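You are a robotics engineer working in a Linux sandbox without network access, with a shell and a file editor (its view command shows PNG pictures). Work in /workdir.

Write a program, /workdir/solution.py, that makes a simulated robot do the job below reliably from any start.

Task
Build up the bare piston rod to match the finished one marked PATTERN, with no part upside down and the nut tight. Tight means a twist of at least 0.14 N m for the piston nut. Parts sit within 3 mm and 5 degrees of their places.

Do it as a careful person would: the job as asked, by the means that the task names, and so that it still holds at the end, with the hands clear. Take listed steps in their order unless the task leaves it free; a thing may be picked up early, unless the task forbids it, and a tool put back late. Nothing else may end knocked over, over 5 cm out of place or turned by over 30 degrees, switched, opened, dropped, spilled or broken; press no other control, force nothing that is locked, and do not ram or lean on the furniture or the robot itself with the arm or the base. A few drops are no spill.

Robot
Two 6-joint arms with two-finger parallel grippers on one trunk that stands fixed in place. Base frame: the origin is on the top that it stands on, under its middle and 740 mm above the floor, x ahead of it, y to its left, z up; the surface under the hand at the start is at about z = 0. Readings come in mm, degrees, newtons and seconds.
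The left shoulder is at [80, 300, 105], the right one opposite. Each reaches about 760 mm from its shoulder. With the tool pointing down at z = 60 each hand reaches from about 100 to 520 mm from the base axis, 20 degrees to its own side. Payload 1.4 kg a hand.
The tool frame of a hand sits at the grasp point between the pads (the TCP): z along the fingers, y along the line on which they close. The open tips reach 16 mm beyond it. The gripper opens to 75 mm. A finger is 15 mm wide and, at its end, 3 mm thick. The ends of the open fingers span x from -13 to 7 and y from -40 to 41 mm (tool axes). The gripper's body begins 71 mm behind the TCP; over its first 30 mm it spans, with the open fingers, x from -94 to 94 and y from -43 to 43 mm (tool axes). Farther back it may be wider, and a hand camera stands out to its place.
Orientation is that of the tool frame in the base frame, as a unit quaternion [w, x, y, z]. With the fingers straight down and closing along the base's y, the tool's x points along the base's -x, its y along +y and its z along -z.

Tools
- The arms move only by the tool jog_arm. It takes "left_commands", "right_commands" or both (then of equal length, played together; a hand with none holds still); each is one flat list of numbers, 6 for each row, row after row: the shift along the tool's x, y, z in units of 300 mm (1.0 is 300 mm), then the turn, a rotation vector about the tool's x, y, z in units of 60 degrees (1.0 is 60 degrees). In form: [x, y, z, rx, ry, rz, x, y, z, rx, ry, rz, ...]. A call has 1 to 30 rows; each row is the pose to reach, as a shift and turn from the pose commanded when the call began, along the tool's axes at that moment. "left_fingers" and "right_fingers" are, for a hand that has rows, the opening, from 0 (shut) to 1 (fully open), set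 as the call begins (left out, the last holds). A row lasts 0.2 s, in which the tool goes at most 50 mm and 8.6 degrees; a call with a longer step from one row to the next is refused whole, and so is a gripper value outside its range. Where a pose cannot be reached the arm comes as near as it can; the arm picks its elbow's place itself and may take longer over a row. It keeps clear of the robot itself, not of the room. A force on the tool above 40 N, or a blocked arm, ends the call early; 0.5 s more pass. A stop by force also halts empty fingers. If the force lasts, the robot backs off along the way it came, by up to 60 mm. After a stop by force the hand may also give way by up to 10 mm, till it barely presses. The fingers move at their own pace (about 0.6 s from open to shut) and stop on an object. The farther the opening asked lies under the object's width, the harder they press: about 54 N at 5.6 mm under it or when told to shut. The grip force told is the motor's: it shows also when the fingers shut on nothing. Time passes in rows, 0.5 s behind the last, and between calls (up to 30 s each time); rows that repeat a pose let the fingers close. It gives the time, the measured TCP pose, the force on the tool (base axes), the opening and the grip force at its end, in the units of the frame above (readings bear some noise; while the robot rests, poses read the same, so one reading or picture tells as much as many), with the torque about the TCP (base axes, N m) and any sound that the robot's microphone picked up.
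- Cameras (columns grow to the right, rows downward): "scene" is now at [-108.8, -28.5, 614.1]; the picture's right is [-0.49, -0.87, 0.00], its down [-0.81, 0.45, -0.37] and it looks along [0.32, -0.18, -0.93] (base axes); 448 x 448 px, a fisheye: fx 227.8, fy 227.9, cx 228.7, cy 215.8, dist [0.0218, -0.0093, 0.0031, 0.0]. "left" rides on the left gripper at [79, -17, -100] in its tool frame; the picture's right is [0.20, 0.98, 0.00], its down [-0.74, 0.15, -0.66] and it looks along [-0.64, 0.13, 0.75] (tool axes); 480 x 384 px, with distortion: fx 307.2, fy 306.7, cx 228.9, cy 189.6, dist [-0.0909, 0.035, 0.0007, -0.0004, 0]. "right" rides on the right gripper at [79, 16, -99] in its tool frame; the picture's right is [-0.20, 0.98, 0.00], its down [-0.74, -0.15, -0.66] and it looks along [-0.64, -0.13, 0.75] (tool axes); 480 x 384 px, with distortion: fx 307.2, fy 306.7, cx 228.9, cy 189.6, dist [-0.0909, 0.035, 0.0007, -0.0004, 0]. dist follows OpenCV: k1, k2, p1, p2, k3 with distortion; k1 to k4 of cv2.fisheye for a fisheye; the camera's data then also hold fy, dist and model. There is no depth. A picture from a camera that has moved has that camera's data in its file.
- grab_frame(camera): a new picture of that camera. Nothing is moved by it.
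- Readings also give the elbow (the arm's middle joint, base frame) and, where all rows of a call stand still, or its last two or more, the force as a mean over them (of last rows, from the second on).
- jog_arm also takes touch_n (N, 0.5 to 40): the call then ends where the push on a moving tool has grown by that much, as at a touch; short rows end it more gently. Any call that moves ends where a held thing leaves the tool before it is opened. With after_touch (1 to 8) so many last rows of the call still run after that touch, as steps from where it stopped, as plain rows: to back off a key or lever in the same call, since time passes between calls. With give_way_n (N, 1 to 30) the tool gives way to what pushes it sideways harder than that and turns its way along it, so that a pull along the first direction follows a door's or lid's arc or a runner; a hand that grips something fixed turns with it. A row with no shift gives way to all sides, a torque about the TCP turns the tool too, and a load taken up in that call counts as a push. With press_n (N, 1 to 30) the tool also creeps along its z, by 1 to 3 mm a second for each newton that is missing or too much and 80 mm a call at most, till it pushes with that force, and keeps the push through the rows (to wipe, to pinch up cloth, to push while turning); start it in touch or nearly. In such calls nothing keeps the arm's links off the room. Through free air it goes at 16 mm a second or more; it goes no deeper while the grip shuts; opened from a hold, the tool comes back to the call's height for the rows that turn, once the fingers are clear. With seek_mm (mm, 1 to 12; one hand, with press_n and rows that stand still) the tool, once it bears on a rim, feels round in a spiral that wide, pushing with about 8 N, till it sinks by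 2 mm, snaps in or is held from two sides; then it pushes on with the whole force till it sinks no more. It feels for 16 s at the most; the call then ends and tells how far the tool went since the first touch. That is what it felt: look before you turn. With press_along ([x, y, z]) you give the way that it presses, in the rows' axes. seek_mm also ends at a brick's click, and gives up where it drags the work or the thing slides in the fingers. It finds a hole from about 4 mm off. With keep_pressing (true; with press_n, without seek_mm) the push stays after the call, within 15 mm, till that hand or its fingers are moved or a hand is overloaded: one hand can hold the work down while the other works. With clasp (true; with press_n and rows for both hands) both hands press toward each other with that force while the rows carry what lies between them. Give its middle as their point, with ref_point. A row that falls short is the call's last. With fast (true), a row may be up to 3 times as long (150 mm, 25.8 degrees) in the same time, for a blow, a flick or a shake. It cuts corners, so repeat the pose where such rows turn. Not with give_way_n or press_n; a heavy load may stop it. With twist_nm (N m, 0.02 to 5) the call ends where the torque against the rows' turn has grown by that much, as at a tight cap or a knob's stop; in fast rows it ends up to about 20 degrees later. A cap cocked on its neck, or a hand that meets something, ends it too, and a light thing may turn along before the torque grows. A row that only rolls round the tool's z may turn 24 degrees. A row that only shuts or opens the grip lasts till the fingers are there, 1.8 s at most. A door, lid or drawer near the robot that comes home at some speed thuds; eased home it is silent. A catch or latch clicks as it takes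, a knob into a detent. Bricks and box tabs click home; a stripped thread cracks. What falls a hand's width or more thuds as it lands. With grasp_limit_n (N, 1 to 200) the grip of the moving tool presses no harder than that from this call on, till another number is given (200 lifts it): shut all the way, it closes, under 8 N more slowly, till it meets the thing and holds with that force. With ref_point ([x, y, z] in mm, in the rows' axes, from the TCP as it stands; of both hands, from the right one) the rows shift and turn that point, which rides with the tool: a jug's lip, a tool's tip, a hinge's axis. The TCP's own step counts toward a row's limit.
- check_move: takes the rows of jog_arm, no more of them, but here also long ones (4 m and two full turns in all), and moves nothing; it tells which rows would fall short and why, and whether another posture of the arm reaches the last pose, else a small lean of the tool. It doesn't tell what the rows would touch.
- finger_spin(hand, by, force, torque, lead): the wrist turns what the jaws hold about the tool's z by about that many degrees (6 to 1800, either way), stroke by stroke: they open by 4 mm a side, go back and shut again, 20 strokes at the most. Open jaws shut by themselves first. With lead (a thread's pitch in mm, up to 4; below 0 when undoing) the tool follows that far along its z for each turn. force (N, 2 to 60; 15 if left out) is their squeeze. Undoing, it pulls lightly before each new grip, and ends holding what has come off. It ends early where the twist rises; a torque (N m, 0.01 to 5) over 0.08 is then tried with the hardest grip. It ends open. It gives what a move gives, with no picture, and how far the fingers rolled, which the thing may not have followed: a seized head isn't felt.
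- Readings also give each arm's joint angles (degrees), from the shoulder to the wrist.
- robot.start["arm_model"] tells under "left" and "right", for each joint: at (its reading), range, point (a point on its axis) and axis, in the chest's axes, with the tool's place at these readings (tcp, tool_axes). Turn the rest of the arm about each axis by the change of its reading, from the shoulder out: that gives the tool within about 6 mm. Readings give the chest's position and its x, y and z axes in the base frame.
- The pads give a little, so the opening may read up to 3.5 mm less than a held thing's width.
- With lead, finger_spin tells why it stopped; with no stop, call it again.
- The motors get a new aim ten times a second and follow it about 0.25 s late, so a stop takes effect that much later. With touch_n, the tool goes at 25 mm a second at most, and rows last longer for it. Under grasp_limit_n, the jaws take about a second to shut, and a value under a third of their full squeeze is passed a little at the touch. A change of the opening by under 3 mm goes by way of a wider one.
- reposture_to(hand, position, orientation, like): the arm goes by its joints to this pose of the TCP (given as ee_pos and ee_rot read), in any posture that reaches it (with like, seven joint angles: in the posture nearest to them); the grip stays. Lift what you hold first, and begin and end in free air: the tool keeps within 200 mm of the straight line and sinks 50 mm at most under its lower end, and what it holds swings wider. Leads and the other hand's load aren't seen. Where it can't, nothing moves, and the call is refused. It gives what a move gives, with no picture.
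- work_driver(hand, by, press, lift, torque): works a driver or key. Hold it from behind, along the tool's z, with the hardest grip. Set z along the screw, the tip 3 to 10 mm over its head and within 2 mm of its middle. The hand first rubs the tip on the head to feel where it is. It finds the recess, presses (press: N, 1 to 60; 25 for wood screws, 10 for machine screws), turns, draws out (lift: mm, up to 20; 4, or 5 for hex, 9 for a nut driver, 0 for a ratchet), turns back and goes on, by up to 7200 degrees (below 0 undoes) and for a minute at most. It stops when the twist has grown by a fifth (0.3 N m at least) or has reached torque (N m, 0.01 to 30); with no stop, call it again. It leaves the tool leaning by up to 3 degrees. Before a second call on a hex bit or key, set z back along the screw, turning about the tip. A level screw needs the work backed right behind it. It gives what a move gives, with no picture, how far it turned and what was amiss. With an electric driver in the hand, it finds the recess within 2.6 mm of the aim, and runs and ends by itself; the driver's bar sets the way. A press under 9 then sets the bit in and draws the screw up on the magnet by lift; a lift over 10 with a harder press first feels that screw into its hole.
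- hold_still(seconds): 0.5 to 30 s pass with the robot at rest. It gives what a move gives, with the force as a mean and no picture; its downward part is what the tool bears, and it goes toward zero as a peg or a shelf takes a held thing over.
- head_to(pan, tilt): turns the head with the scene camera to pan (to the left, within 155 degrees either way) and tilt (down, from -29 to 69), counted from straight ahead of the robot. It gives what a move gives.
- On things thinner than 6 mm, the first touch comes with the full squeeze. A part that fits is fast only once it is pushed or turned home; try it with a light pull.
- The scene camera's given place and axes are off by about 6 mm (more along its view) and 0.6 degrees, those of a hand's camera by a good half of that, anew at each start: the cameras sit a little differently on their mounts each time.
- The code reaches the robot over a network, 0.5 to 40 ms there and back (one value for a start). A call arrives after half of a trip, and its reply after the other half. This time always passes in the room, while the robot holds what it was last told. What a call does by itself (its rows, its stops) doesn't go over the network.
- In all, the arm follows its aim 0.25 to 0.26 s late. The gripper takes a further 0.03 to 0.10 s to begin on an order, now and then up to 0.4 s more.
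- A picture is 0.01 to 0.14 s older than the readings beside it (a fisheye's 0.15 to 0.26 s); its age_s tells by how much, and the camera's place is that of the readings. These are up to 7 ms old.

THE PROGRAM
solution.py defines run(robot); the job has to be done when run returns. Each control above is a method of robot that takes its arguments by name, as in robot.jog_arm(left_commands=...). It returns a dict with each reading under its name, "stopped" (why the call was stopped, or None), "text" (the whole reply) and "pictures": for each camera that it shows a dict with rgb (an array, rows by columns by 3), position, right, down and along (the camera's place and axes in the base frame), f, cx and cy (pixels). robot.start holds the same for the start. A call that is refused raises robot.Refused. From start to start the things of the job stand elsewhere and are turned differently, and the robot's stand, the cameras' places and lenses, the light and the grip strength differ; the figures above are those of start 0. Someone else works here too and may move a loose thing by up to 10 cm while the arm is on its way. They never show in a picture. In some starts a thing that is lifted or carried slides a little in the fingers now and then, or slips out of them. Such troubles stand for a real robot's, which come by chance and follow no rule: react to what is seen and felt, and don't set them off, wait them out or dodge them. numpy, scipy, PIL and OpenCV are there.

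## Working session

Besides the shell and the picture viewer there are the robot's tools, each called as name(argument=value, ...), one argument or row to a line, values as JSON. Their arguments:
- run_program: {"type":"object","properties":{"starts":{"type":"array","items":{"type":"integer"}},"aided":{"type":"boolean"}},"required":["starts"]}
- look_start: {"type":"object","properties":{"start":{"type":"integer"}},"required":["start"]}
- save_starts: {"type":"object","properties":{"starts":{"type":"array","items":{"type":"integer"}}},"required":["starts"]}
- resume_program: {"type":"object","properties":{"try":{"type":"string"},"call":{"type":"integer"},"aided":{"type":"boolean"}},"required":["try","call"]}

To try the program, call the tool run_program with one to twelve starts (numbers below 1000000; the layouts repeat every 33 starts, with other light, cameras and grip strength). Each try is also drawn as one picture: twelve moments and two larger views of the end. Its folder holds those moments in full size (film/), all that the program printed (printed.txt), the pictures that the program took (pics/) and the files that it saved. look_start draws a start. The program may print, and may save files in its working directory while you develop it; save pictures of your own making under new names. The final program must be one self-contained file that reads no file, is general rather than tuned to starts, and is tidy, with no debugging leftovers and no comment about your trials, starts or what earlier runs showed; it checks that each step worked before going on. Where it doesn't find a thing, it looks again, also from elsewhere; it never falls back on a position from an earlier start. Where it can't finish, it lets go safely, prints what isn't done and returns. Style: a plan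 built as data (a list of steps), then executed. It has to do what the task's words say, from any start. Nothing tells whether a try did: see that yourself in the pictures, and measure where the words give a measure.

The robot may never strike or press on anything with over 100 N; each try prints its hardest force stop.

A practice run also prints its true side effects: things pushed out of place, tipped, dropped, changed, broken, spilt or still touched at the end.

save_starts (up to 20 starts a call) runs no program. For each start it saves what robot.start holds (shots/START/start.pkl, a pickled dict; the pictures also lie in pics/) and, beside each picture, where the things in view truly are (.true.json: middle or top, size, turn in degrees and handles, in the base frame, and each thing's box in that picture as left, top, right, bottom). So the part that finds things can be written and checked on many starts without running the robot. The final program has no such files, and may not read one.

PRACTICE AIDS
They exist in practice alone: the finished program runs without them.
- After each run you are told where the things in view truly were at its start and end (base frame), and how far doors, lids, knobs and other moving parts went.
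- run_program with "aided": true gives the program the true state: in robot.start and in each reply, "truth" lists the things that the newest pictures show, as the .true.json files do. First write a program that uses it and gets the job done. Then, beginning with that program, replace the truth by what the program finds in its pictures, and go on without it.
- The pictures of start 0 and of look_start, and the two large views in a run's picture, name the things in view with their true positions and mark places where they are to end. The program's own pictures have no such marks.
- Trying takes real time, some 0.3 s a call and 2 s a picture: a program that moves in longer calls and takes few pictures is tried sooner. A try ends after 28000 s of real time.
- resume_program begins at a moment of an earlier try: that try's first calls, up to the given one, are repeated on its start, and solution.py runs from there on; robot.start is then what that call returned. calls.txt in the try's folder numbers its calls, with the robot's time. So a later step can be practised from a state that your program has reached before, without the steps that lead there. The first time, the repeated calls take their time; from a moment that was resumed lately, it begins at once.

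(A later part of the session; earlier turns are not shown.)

```bash
cd /workdir; ls; ls src dev runs | head -150; wc -l src/*; cat src/p7_rod.py
```

```text
dev
pics
runs
shots
solution.py
src
start0
dev:
build.sh
cal.pkl
cal0.py
cal1.pkl
cal1.py
cal2.py
cal3.pkl
cal3.py
cal4.py
cal5.py
collect1.py
collect2.py
dbg.sh
ed.py
env.py
exp1.py
exp2.py
exp3.py
exp4.py
fake.py
final.py
final_v1.py
full.py
geo.py
harness.py
held.pkl
kin.py
lib0.py
lint.py
logs.py
lying.pkl
lying_fits.pkl
m.png
mont.py
partobs.pkl
poses6.pkl
poses6b.pkl
res.sh
res_.py
sab.py
sab2.py
sab3.py
scenes.pkl
show.py
src_v1
src_v2
src_v3
src_v4
stands.pkl
state.py
state_.py
t1.py
t10.py
t11.py
t12.py
t13.py
t14.py
t15.py
t16.py
t17.py
t18.py
t19.py
t2.py
t20.pkl
t20.py
t21.py
t22.py
t23.py
t24.py
t25.py
t26.pkl
t26.py
t27.py
t28.py
t29.py
t3.py
t30.py
t31.py
t32.py
t33.py
t34.py
t35.py
t36.py
t37.py
t38.py
t39.py
t4.py
t40.py
t41.py
t42.py
t43.py
t44.py
t45.py
t46.py
t47.py
t48.py
t49.py
t5.py
t50.py
t51.py
t52.py
t53.py
t54.py
t55.py
t56.py
t57.py
t58.py
t59.py
t6.py
t60.py
t61.pkl
t61.py
t62.py
t63.py
t64.py
t7.py
t8.py
t9.py
trace.py
txt.py
views.pkl
z.png

runs:
001_start0
004_start1
005_start1
006_start1
007_start0
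007_start6
008_start12
008_start18
008_start2
008_start21
008_start23
008_start24
008_start27
008_start28
008_start31
008_start5
009_start1
009_start10
009_start11
009_start13
009_start14
009_start15
009_start2
009_start3
009_start4
  101 src/p1_geometry.py
  303 src/p2_vision.py
   85 src/p2b_stand.py
  133 src/p2c_parts.py
   73 src/p3_arm.py
  349 src/p4_motion.py
  190 src/p5_survey.py
  282 src/p6_skills.py
  260 src/p7_rod.py
   82 src/p8_plan.py
 1858 total
# ------------------------------------------------------------- work on the rod

THREAD_PITCH = 1.5
NUT_RESTS = 199.0       # height of the nut's middle before its thread takes
NUT_OPENING = 31.0
LIGHT_GRIP = 12.0       # N; lets a part on the rod align itself instead of wedging
TIGHT = 0.4             # N m as read; well over the 0.14 asked, since the joints' friction shows in it


def sight_rod(room, view, screens=(), reach=16):
    """The stand's pose as this picture shows it: the rod's end and the plate are found first, each by itself."""
    whole, guess = stand_shape(3, room.seated), room.stand
    head = Shape(1).cylinder(5.6, THREAD_FOOT, ROD_TOP, (False, True), chamfer=0.5)
    for part in (PISTON, RING):
        if part in room.seated:
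            part.added_to(head, part.seat)
    top = apply(search(view, head, guess, reach, screens=screens), ROD_TOP * UP)
    foot = search(view, plate_shape(3), guess, reach, screens=[*screens, (whole, guess @ shift(z=12))])[:3, 3]
    start = shift(*top) @ swing(guess[:3, 2], top - foot) @ shift(*-guess[:3, 3]) @ guess @ shift(z=-ROD_TOP)
    fit = fit_edges([view], whole, start, (4, 4, 2, 1, 1, 1), (4, 3, 2, 1.5, 1.5), screens, prior=guess)
    debug("rod", fit.quality, to_vector(inv(guess @ shift(z=ROD_TOP)) @ fit.pose @ shift(z=ROD_TOP)))
    if fit.quality < 0.3:
        raise Trouble("the rod's end does not show well")
    return fit.pose


def side_view(rig, guess, parts, doubt=1):
    """A picture of a stand that bears these parts, and the stand's pose in it; `doubt` widens the search."""
    view = view_of(rig, apply(guess, 115 * UP), (200 + 10 * doubt, 240 + 20 * doubt), 34)
    if view is None:
        raise Trouble("no hand gets a view of the rod")
    shape = stand_shape(3, parts)
    start = search(view, shape, guess, 19 * doubt, (-2.5, 0, 2.5), (0, -20, 20)[:doubt])
    fit = fit_edges([view], shape, start, doubt * np.array([6, 6, 4, 1.2, 1.2, 2.5]), (5, 4, 3, 2, 1.5, 1.5))
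    debug("side view", fit.quality, fit.seen, to_vector(inv(guess) @ fit.pose))
    if fit.quality < 0.35:
        raise Trouble("the rod does not show well from the side")
    return view, fit.pose


def fit_on_rod(view, stand, part, heights, others):
    """The best fit of a part at about one of these heights on a rod that also bears the others; in the stand's frame."""
    screens, spread = [(stand_shape(9, others), stand)], (0.8, 0.8, 2, 0.8, 0.8, 15)
    fit = max((fit_edges([view], part.shape, stand @ shift(z=height) @ spin, spread, (3, 2, 1.5, 1.5), screens)
               for height in heights for spin in part.spins), key=lambda fit: fit.quality)
    return Fit(inv(stand) @ fit.pose, fit.quality)


def compare(view, stand):
    """Check that a stand bears all parts, each at its seat."""
    for part in PARTS:
        fit = fit_on_rod(view, stand, part, [part.seat], [other for other in PARTS if other is not part])
        debug("compare", part.name, fit.quality, fit.pose[2, 3] - part.seat)
        if fit.quality < 0.35 or abs(fit.pose[2, 3] - part.seat) > 3:
            raise Trouble(f"the {part.name} is not seen in its place")


def inspect(rig, part, expected):
    """A part's pose in the stand's frame, or None. At other heights than the expected ones, three views must agree."""
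    others, sights = [other for other in rig.room.seated if other is not part], []
    for _ in range(3):
        sights.append(side_view(rig, rig.room.stand, others))
        fit = fit_on_rod(*sights[-1], part, expected, others)
        debug("on rod", part.name, fit.quality, fit.pose[:3, 3] - part.seat * UP)
        if fit.quality > 0.42:
            return fit.pose
    fit = max((min((fit_on_rod(*sight, part, [height], others) for sight in sights), key=lambda fit: fit.quality)
               for height in np.arange(part.seat, hover_height(part) - 9, 3)), key=lambda fit: fit.quality)
    debug("along rod", part.name, fit.quality, fit.pose[:3, 3] - part.seat * UP)
    return fit.pose if fit.quality > 0.35 else None


def come_over_rod(arm, part, grip):
    """Sight the rod from beside its end and move over it; gives its pose and the hand's turn about it."""
    arm.other.park()
    spin = turn("z", AZIMUTHS[rod_reach(arm, part, grip).argmax()])
    offsets = turn("z", [0, 45, -45, 90, -90])[:, :3, :3] @ unit(-grip[:3, 2] * [1, 1, 0]) * (1.5 * part.radius + 14)
    beside = arm.rig.room.stand @ spin @ shift(*offsets.T) @ shift(z=hover_height(part)) @ grip
    arm.travel(beside[np.minimum(arm.comfort(beside[:, None], arm.gap, ("rod", part)), 3).argmax()])
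    view = arm.look()
    if arm.part:
        measure_held(arm, view)
        grip = inv(arm.held)
    stand = sight_rod(arm.rig.room, view, [(part.shape, arm.pose @ arm.held)] if arm.part else [])
    arm.settle(stand @ spin @ shift(z=hover_height(part)) @ grip, 2)
    return stand, spin


def sight_past_load(arm, stand):
    """Measure the held part and, in the same picture, the stand under it; gives the stand's pose."""
    view = arm.look()
    measure_held(arm, view)
    fit = fit_edges([view], stand_shape(3, arm.rig.room.seated), stand, (2, 2, 1, 0.5, 0.5, 0.5), (5, 4, 3, 2, 1.5),
                    [(arm.part.shape, arm.pose @ arm.held)])
    debug("again", fit.quality, to_vector(inv(stand @ shift(z=ROD_TOP)) @ fit.pose @ shift(z=ROD_TOP)), where(arm, fit.pose))
    return fit.pose if fit.quality > 0.3 else stand


def line_up(arm):
    """Hold the part right over the rod's end; gives the stand's pose and the part's turn about the rod."""
    part = arm.part
    stand, spin = come_over_rod(arm, part, inv(arm.held))
    arm.settle(stand @ spin @ shift(z=hover_height(part) - 7) @ inv(arm.held), 1.2)
    stand = sight_past_load(arm, stand)
    arm.settle(stand @ spin @ shift(z=hover_height(part) - 9) @ inv(arm.held), 0.6)
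    return stand, spin


def take_again(rig, part, height):
    """Grip a part that has stuck on the rod at this height; gives the arm, the stand's pose and the part's turn."""
    grip = grip_on(0, -40, part.pinch)
    arm = max(rig.arms.values(), key=lambda arm: rod_reach(arm, part, grip).max())
    arm.set_fingers(opening_for(part))
    stand, spin = come_over_rod(arm, part, grip)
    arm.settle(stand @ spin @ shift(z=height) @ grip, 1.5)
    close_on(arm, part, stand @ spin @ shift(z=height))
    arm.stance = part.on_end[0]
    return arm, stand, spin


def lower(arm, stand, spin, goal):
    """Slide the held part down the rod till its middle is at `goal`, let go of it and rise again."""
    def height():
        return (inv(stand) @ arm.pose @ arm.held)[2, 3]

    def at(z):
        return stand @ spin @ shift(z=z) @ inv(arm.held)

    def push_to(z, force):
        stopped = arm.jog(line_of(arm.pose, at(z), 3), touch_n=force)
        debug("   push", z - goal, height() - goal, where(arm, stand @ spin), arm.reading("force"), (stopped or "")[27:62], tr(arm.rig, part))
        return stopped

    def meets_thread():
        push_to(goal - 2, 9)
        seen = inv(sight_past_load(arm, stand)) @ arm.pose @ arm.held
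        debug("   nut at", height() - goal, apply(seen, [0, 0, -part.height / 2]))
        return height() < goal + 3 and np.linalg.norm(apply(seen, [0, 0, -part.height / 2])[:2]) < 1.4

    def passes_ledge():
        for attempt in range(6):
            if height() < past:
                break
            if attempt % 2:
                arm.press_down(8, seek_mm=4)
                debug("   seek", height() - goal, where(arm, stand @ spin), arm.reading("force"), tr(arm.rig, part))
            else:
                push_to(max(ledge - 10, goal - 2), 9)
        return height() < past

    def push_home():
        arm.set_fingers(0, LIGHT_GRIP)
        arm.glide(at(height()))
        for _ in range(3):
            if push_to(goal - 1, 14) and height() > goal + 5:
                arm.press_down(12)
                debug("   press", height() - goal, where(arm, stand @ spin), arm.reading("force"), tr(arm.rig, part))
            if height() < goal + 5:
                break
            measure_held(arm, arm.look())

    part = arm.part
    ledge = part.ledge + part.height / 2
    past = ledge - min(3, 0.6 * (ledge - goal))
    for z in np.arange(ledge + 3, height() - 4, 11)[::-1]:
        if push_to(z, 12):
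            break
    if meets_thread() if part is NUT else passes_ledge():
        if height() > goal + 5:
            push_home()
        let_go(arm, part.width + 12)
        debug("   let go", height() - goal, arm.reading("force"), tr(arm.rig, part))
    arm.glide(at(hover_height(part)))
    if arm.part:
        raise Trouble(f"the {part.name} does not go onto the rod")


def mount(rig, part):
    """Put a part on the rod, from wherever it is now, and see that it sits there."""
    room, goal = rig.room, NUT_RESTS if part is NUT else part.seat
    if room.maybe_on_rod is not part or rig.holder(part):
        arm = fetch(rig, part)
        stand, spin = line_up(arm)
        room.maybe_on_rod, room.last_seen[part] = part, stand[:3, 3]
        lower(arm, stand, spin, goal)
    pose = inspect(rig, part, [goal])
    if pose is None:
        room.maybe_on_rod = None
        raise Trouble(f"the {part.name} is not on the rod")
    if pose[2, 3] > goal + 2.5:
        lower(*take_again(rig, part, pose[2, 3]), goal)
        raise Trouble(f"the {part.name} had stuck on the rod")
    room.seated.append(part)
    room.maybe_on_rod = None


def choose_stroke(rig, nut):
    """The arm, and its poses about the nut's middle over one clockwise stroke that starts on the flats."""
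    options = []
    for arm, pitch, sweep in itertools.product(rig.arms.values(), (30, 35, 40, 45, 50), (120, 60)):
        ways = grip_on(heading(nut) + np.arange(0, 360, 60)[:, None] - np.arange(0, sweep + 1, 7.5), pitch, (6, 6))
        tested = np.concatenate([ways[:, :1] @ shift(z=-45), ways[:, ::2]], 1)
        rating = arm.comfort(rig.room.stand @ shift(z=NUT.seat + 6) @ tested, NUT_OPENING, ("rod", "clutter"))
        options.append((min(rating.max(), sweep / 20) + rating.max() / 100 + pitch / 1000, arm, ways[rating.argmax()]))
    rating, arm, way = max(options, key=lambda option: option[0])
    debug("strokes", arm.side, rating, len(way), round(angle(way[0][:3, 2], -UP)))
    if rating < 0.5:
        raise Trouble("no hand has room to turn the nut")
    return arm, way


def twist(arm, way):
    """Turn the gripped nut through one stroke, in small steps once it resists; gives whether it has come tight."""
    gap, readings = arm.gap, [0.0]
    if arm.jog(way[1:], twist_nm=0.25):
        done = int(np.argmin([arm.miss(pose) for pose in way]))
        debug("   stop", done, arm.rig.state["stopped"][27:70])
        for _ in range(2 * (len(way) - 1 - done)):
            arm.send([to_vector(inv(way[0]) @ way[1]) / 2 / ROW_UNITS])
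            readings.append(arm.reading("torque")[2])
            debug("   twist", readings[-1], arm.gap - gap)
            if min(readings[-2:]) > TIGHT or arm.gap > gap + 0.7:
                return True
    debug("stroke", arm.reading("torque")[2], arm.gap, round(arm.miss(way[-1]), 1), tr(arm.rig, NUT))
    return False


def tighten(rig):
    """Screw the nut down, stroke by stroke, till its twist has grown."""
    room, heights = rig.room, np.arange(NUT.seat, NUT_RESTS + 1, 2.5)
    nut = inspect(rig, NUT, heights) if NUT in room.seated else None
    if nut is None:
        room.seated = list(PARTS[:-1])
        mount(rig, NUT)
        raise Trouble("the nut had come off the rod")
    arm, stroke = choose_stroke(rig, nut)
    sweep = 7.5 * (len(stroke) - 1)
    heights = (nut[2, 3] - np.arange(0, 10, sweep / 360) * THREAD_PITCH).clip(NUT.seat + 3)
    arm.other.park()
    arm.travel(room.stand @ shift(z=heights[0]) @ stroke[0] @ shift(z=-45), NUT_OPENING)
    stand = sight_rod(room, arm.look())
    arm.settle(stand @ shift(z=heights[0]) @ stroke[0] @ shift(z=-20), 1.5)
    for height in heights:
        way = stand @ shift(z=height) @ stroke
        arm.settle(way[0], 1.2)
        arm.set_fingers(0)
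        if not NUT.width - 4 < arm.gap < NUT.width + 3:
            raise Trouble("the fingers missed the nut")
        tight = twist(arm, shift(z=-1.5) @ way)
        arm.set_fingers(NUT_OPENING)
        if tight:
            arm.glide(arm.pose @ shift(z=-45))
            nut = inspect(rig, NUT, [NUT.seat])
            if nut is None or nut[2, 3] > NUT.seat + 3:
                raise Trouble("the nut resists before it is down")
            return
        arm.jog(way[::-1][1:])
    raise Trouble("the nut does not come tight")
```

```bash
cd /workdir; cat src/p6_skills.py src/p8_plan.py; grep -h "nut at" runs/0{16..25}_*/debug.txt | wc -l
```

```text
# ------------------------------------------------------------- handling parts

LIFT = 70.0
FLANGE_PINCH = (-11, 3)
AZIMUTHS = np.arange(0.0, 360.0, 6.0)
ROLLS = np.array([0.0, -16.0, 16.0])    # of the jaws, about a part that lies on its side


def grip_on(azimuth, pitch, pinch):
    """The tool's pose in a part's frame; `pinch` is how far over its middle and how far along the fingers."""
    return shift(z=pinch[0]) @ aim(azimuth, pitch) @ shift(x=2, z=-pinch[1])


def opening_for(part):
    return min(2 * part.radius + 18, FULL_OPENING)


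def tip_height(poses, opening):
    """How high the lowest corner of the fingers' ends is."""
    corners = itertools.product((-13, 7), (-opening / 2 - 3, opening / 2 + 3), [16], [1])
    return (poses[..., 2, :] @ np.transpose(list(corners))).min(-1)


def raised(poses, heights):
    """Tool poses lifted off the table: up along the pads, or back along the fingers where the camera hangs under them."""
    ways = np.where(poses[..., 2:3, 0] < 0, poses[..., :3, 2], UP - poses[..., 2:3, 1] * poses[..., :3, 1])
    return shift(*np.moveaxis(ways / ways[..., 2:] * np.asarray(heights)[..., None], -1, 0)) @ poses


def hover_height(part):
    return ROD_TOP + 12 + part.height / 2


def rod_reach(arm, part, grip):
    """How well the hand gets from over the rod's end down to the part's seat, for each turn about the rod."""
    places = shift(z=np.linspace(hover_height(part), part.seat, 4))
    ways = arm.rig.room.stand @ turn("z", AZIMUTHS)[:, None] @ places @ grip
    return arm.comfort(ways, part.width + 10, ("rod", "clutter", part))


def held_for_rod(arm):
    """Whether the rod would pass between fingers and camera, the tips not reach under the part, and the arm get there."""
    part, axis, grip = arm.part, arm.held[:3, 2], inv(arm.held)
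    return (0.25 < axis[0] < 0.94 and axis[2] < 0 and tip_height(grip, 0) > -part.height / 2 - 4.5
            and rod_reach(arm, part, grip).max() > 0)


def grasps(part, pose, pitch, pinch, by_faces):
    """Tool poses that take a part from the table, tips clear of it; `pitch` counts from its axis unless `by_faces`."""
    if by_faces:
        goals = shift(*pose[:3, 3]) @ grip_on(heading(pose[:, [2]]) + np.array([90, -90]), pitch, pinch)
    elif on_end(pose):
        azimuths = AZIMUTHS[::10] if part.flats else AZIMUTHS
        goals = shift(*pose[:3, 3]) @ grip_on(heading(pose) + azimuths, pitch, pinch)
    else:
        ends = [pose] if part is GLAND else [pose, pose @ turn("x", 180)]
        azimuths = 180 * (pitch > 0) + ROLLS
        goals = np.concatenate([end @ grip_on(heading(inv(end)[:, [2]]) + azimuths, pitch, pinch) for end in ends])
    return shift(z=(1.5 + max(part.table_under(pose), 0) - tip_height(goals, opening_for(part))).clip(0)) @ goals


@dataclass
class Grasp:
    rating: float
    arm: Arm
    goal: np.ndarray
    style: tuple        # pitch, pinch, by_faces
    for_rod: bool


def best_grasp(rig, part, pitches, pinch, for_rod=False, by_faces=False):
    """The grasp with most room and joint slack; level jaws are preferred."""
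    options = []
    for arm, pitch in itertools.product(rig.arms.values(), pitches):
        style = pitch, pinch, by_faces
        goals = grasps(part, rig.room.loose[part], *style)
        rating = arm.comfort(raised(goals[:, None], [0, 30, LIFT]), opening_for(part), ("table", part))
        rating *= rig.rng.uniform(0.9, 1, len(rating)) - 2.4 * np.abs(goals[:, 2, 1])
        here = rating.max()
        later = rod_reach(arm, part, grip_on(0, pitch, pinch)).max() if for_rod else here
        options.append(Grasp(min(here, later) + 0.05 * (here + later), arm, goals[rating.argmax()], style, for_rod))
    return max(options, key=lambda grasp: grasp.rating)


def choose_grasp(rig, part):
    """A grasp that leads on to the rod if there is one, else any."""
    pose = rig.room.loose[part]
    if pose[2, 2] < -0.7:
        return best_grasp(rig, part, (-15, 0, 15, 30), (11, 4))
    grasp = best_grasp(rig, part, (-20, -25, -30, -35) if on_end(pose) else (-50, -57, -64), part.pinch, for_rod=True)
    if grasp.rating > 2.5:
        return grasp
    if on_end(pose):
        return best_grasp(rig, part, range(-30, 46, 15), part.pinch)
    pitches = np.arange(-120, -59, 15)
    around = (np.r_[pitches, -pitches], FLANGE_PINCH) if part is GLAND else (pitches, part.pinch)
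    return max(best_grasp(rig, part, *around), best_grasp(rig, part, range(-30, 46, 15), (0, 2), by_faces=True),
               key=lambda grasp: grasp.rating)


def between_pads(arm, part, held):
    """A part's pose in the tool frame as the shut pads make it; the gap tells whether a nut is held by its corners."""
    if abs(held[1, 2]) > 0.7:
        return shift(y=-held[1, 3]) @ about(held[:3, 3], swing(held[:3, 2], [0, held[1, 2], 0])) @ held
    lean = np.degrees(np.arctan2(held[0, 2], held[2, 2]))
    return shift(held[0, 3], 0, held[2, 3]) @ turn("y", lean) @ turn("z", 30 * (arm.gap > part.width + 0.7))


def close_on(arm, part, pose):
    """Shut the fingers on a part that lies at this pose."""
    held = inv(arm.pose) @ pose
    if held[2, 2] > 0 and part is not GLAND:
        held = held @ turn("x", 180)
    by_flange = part is GLAND and inv(held)[2, 3] < 0
    arm.width = part.height if abs(held[1, 2]) > 0.7 else 2 * part.radius if by_flange else part.width
    arm.set_fingers(0)
    if arm.lost_grip or arm.gap > arm.width + 3.5:
        raise Trouble(f"the fingers missed the {part.name}")
    arm.part, arm.held = part, between_pads(arm, part, held)


def let_go(arm, opening):
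    arm.set_fingers(opening)
    arm.part = None


def measure_held(arm, view):
    """Fit the held part in a picture of its own hand's camera; it may have slid or swung in the fingers."""
    part, held, options = arm.part, between_pads(arm, arm.part, arm.held), []
    if arm.lost_grip:
        raise Trouble(f"the {part.name} has left the fingers")
    for lean in range(-21, 22, 3):
        pose = arm.pose @ about(held[:3, 3], turn("y", lean)) @ held
        slide = search(view, part.shape, pose, 30, depths=(-8, -4, 0, 4, 8)) - pose
        fit = fit_edges([view], part.shape, shift(*slide[:3, 3]) @ pose, (3, 3, 3, 0.3, 0.3, 0.3), (3, 2, 1.5, 1.5))
        held_so = inv(arm.pose) @ fit.pose
        options.append((fit.support * (0.86 if lean else 1) * (fit.quality > 0.4 and abs(held_so[1, 3]) < 3.5), held_so))
    support, held = max(options, key=lambda option: option[0])
    debug("in hand", part.name, support, options[7][0], held[:3, 3] - arm.held[:3, 3], round(angle(held[:3, 2], arm.held[:3, 2]), 1), arm.gap, tr(arm.rig, part))
    if support > 0:
        arm.held = held


def pick_up(rig, part):
    """Take a part from the table. It may be moved meanwhile, so it is looked at three times on the way down."""
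    room, grasp = rig.room, choose_grasp(rig, part)
    arm, opening, gone = grasp.arm, opening_for(part), Trouble(f"the {part.name} is not where it was")
    debug("pick", part.name, arm.side, grasp.rating, grasp.style, "roll", round(grasp.goal[2, 1], 2), room.loose[part][:3, 3], room.loose[part][:3, 2])

    def goal_at(pose):
        goals = grasps(part, pose, *grasp.style)
        misses = np.linalg.norm(to_vector(inv(grasp.goal) @ goals), axis=1)
        if misses.min() > 28 or abs(pose[2, 2] - planned[2, 2]) > 0.5:
            raise gone
        return goals[misses.argmin()]

    def seen_again(pose):
        fit = fit_edges([arm.look()], part.shape, pose, (3, 3, 2, 0.5, 0.5, 5), (6, 4, 3, 2, 1.5))
        debug("   seen again", fit.quality, (fit.pose - pose)[:3, 3], arm.reading("force"))
        if fit.quality < 0.3 or np.linalg.norm((fit.pose - pose)[:2, 3]) > 5:
            raise gone
        return fit.pose

    planned = room.loose[part]
    if grasp.rating <= 0:
        room.forget(part)
        raise Trouble(f"no hand gets at the {part.name}")
    arm.other.park()
    arm.travel(raised(grasp.goal, LIFT), FULL_OPENING)
    pose = notice(rig, arm.look(), [part]).get(part)
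    if pose is None:
        room.forget(part)
        raise gone
    goal = goal_at(pose)
    if arm.comfort(raised(goal, [0, 30])[None], opening, ("table", part))[0] < -1.4:
        raise Trouble(f"something is in the way of taking the {part.name}")
    arm.settle(raised(goal, 2 * pose[2, 3] + 10 - tip_height(goal, opening)), 2)
    arm.set_fingers(opening)
    pose = seen_again(pose)
    arm.settle(goal_at(pose))
    pose = seen_again(pose)
    room.forget(part)
    close_on(arm, part, pose)
    arm.stance = shift(*-pose[:2, 3]) @ arm.pose @ arm.held
    arm.glide(raised(goal, LIFT), 6)
    measure_held(arm, arm.look())


def set_down(arm):
    """Put the held part on a free place of the table, if possible one from where it can be taken for the rod."""
    rig, part, n = arm.rig, arm.part, 600
    spots = shift(rig.rng.uniform(150, 430, n), rig.rng.uniform(-330, 330, n))
    places = spots @ turn("z", rig.rng.uniform(0, 360, n)) @ arm.stance
    rating = arm.comfort(raised((places @ inv(arm.held))[:, None], [0, 30, LIFT]), opening_for(part), ("table",))
    rating = np.minimum(rating, rig.room.free_around(places[:, :3, 3]) - part.radius - 35)
    options = []
    for place in places[np.argsort(-rating)[:min(8, np.sum(rating > 0))]]:
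        rig.room.loose[part] = place
        grasp = choose_grasp(rig, part)
        options.append((grasp.rating + 100 * grasp.for_rod, place))
        del rig.room.loose[part]
    if not options:
        raise Trouble(f"there is no free place for the {part.name}")
    place = max(options, key=lambda option: option[0])[1]
    debug("set down", part.name, place[:3, 3], [round(o[0], 1) for o in options])
    arm.other.park()
    arm.travel(raised(place @ inv(arm.held), LIFT))
    measure_held(arm, arm.look())
    arm.settle(shift(z=14) @ place @ inv(arm.held), 1.5)
    arm.jog(line_of(arm.pose, shift(z=-2) @ place @ inv(arm.held), 2), touch_n=6)
    let_go(arm, opening_for(part))
    arm.glide(raised(arm.pose, LIFT))
    rig.room.loose[part] = place


def choose_handover(giver, taker):
    """Where the giver holds the gland out, and the taker's grip on it, fingers crossed."""
    rng, n, best = giver.rig.rng, 6000, (0, None, None)
    places = shift(rng.uniform(130, 430, n), rng.uniform(-220, 220, n), rng.uniform(110, 330, n))
    yaw, tilt, roll = (rng.uniform(*span, n) for span in ((-180, 180), (40, 140), (-180, 180)))
    glands = places @ turn("z", yaw) @ turn("y", tilt) @ turn("z", roll)
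    giving = glands[:, None] @ inv(giver.held) @ shift(z=[0, -45])
    reached = giver.slack(giver.joints_for(giving)).min(1) > 8
    glands, giving = glands[reached], giving[reached]
    for cross in (90, -90):
        grip = grip_on(heading(inv(giver.held)[:, [1]]) - 90 + cross, -50, (12, 3))
        taking = glands[:, None] @ shift(z=[0, 45]) @ grip
        for i in np.flatnonzero(taker.slack(taker.joints_for(taking)).min(1) > 8)[:150]:
            ways = [(giver, giver.joints_for(giving[i])), (taker, taker.joints_for(taking[i]))]
            room = min(arm.clearance(q, FULL_OPENING, ("other arm",)).min() for arm, q in ways)
            balls = [arm_balls(arm.sign, q[0], 66) for arm, q in ways]
            apart = [ball_gap(centres[:LINK_BALLS], radii[:LINK_BALLS], *other)
                     for (centres, radii), other in (balls, balls[::-1])]
            rating = min(min(arm.slack(q).min() for arm, q in ways), 20) + min(room, *apart, 40) - glands[i, 2, 3] / 15
            if min(room, *apart) > 20 and rating > best[0]:
                best = rating, giving[i, 0], grip
    if best[1] is None:
        raise Trouble("the hands find no place to meet")
    debug("handover", best[0], (best[1] @ giver.held)[:3, 3])
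    return best[1:]


def hand_over(giver):
    """Pass the gland to the other hand, which takes it by its other end."""
    taker = giver.other
    taker.park()
    offer, grip = choose_handover(giver, taker)
    giver.travel(offer)
    measure_held(giver, giver.look())
    gland = giver.pose @ giver.held
    taker.travel(gland @ shift(z=45) @ grip, FULL_OPENING)
    for back in (14, 0):
        view = taker.look()
        fit = fit_edges([view], GLAND.shape, search(view, GLAND.shape, gland, 25), (5, 5, 5, 1.5, 1.5, 1.5), (5, 4, 3, 2, 1.5))
        debug("taker sees", fit.quality, to_vector(inv(gland) @ fit.pose))
        if fit.quality < 0.3:
            raise Trouble("the gland is not seen in the other hand")
        gland = fit.pose
        taker.settle(gland @ shift(z=back) @ grip)
    close_on(taker, GLAND, gland)
    taker.stance = GLAND.on_end[0]
    let_go(giver, FULL_OPENING)
    giver.glide(giver.pose @ shift(z=-45))
    measure_held(taker, taker.look())


def fetch(rig, part):
    """Get a part into a hand, in a grip that suits the rod; gives that arm."""
    for _ in range(6):
        arm = rig.holder(part)
        if arm is None:
            find_parts(rig, [part])
            pick_up(rig, part)
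        elif held_for_rod(arm):
            return arm
        elif arm.stance[2, 2] < -0.7:
            hand_over(arm)
        else:
            set_down(arm)
    raise Trouble(f"no grip on the {part.name} suits the rod")


# -------------------------------------------------------------------- the plan

def read_pattern(rig):
    """See that the PATTERN bears the parts as they are listed, and where it stands."""
    view, pattern = side_view(rig, rig.room.pattern, PARTS, doubt=3)
    compare(view, pattern)
    rig.room.pattern = shift(*pattern[:2, 3]) @ turn("z", heading(pattern))


def check_rod(rig):
    compare(*side_view(rig, rig.room.stand, PARTS))


def clear_hands(rig):
    for arm in rig.arms.values():
        if arm.part is not None:
            set_down(arm)
    for arm in rig.arms.values():
        arm.park()


def recover(rig):
    """After a setback: see what the hands still hold and get them into free air."""
    rig.call("hold_still", seconds=1.5)
    for arm in rig.arms.values():
        if arm.part is not None and arm.lost_grip:
            rig.room.last_seen[arm.part], arm.part = arm.pose[:3, 3], None
        if arm.reading("grasp_force") > 5:
            arm.set_fingers(0 if arm.part else min(arm.gap + 14, FULL_OPENING))
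        arm.withdraw()


@dataclass
class Step:
    name: str
    action: callable
    arguments: tuple = ()
    tries: int = 4


PLAN = [
    Step("find the rod and the PATTERN", find_the_stands),
    *[Step(f"calibrate the {side} arm", calibrate, (side,)) for side in SIDES],
    Step("read the PATTERN", read_pattern),
    Step("find the loose parts", find_parts, tries=8),
    *[Step(f"put the {part.name} on the rod", mount, (part,), tries=15) for part in PARTS],
    Step("screw the nut tight", tighten, tries=6),
    Step("compare the rod with the PATTERN", check_rod),
    Step("clear the hands", clear_hands),
]


def carry_out(rig, step):
    """Try a step till it works; a vain search of the whole table counts as five tries."""
    used = 0
    while used < step.tries:
        try:
            if used and rig.room:
                recover(rig)
            step.action(rig, *step.arguments)
            for arm in rig.arms.values():
                arm.shunned = []
            return True
        except (Trouble, ValueError) as trouble:
            print(f"{step.name}: {trouble}")
            debug("   trouble", type(trouble).__name__, tr(rig), traceback.format_exc() * isinstance(trouble, ValueError))
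            used += 5 if isinstance(trouble, Lost) else 1
    return False


def run(robot, first=0, rig=None):
    rig = rig or Rig(robot)
    for index, step in list(enumerate(PLAN))[first:]:
        if not carry_out(rig, step):
            print("Not done: " + "; ".join(left.name for left in PLAN[index:-1]))
            if rig.room:
                carry_out(rig, Step("get free", recover))
                carry_out(rig, PLAN[-1])
            return
    print("Done.")


83grep: runs/022_*/debug.txt: No such file or directory
```

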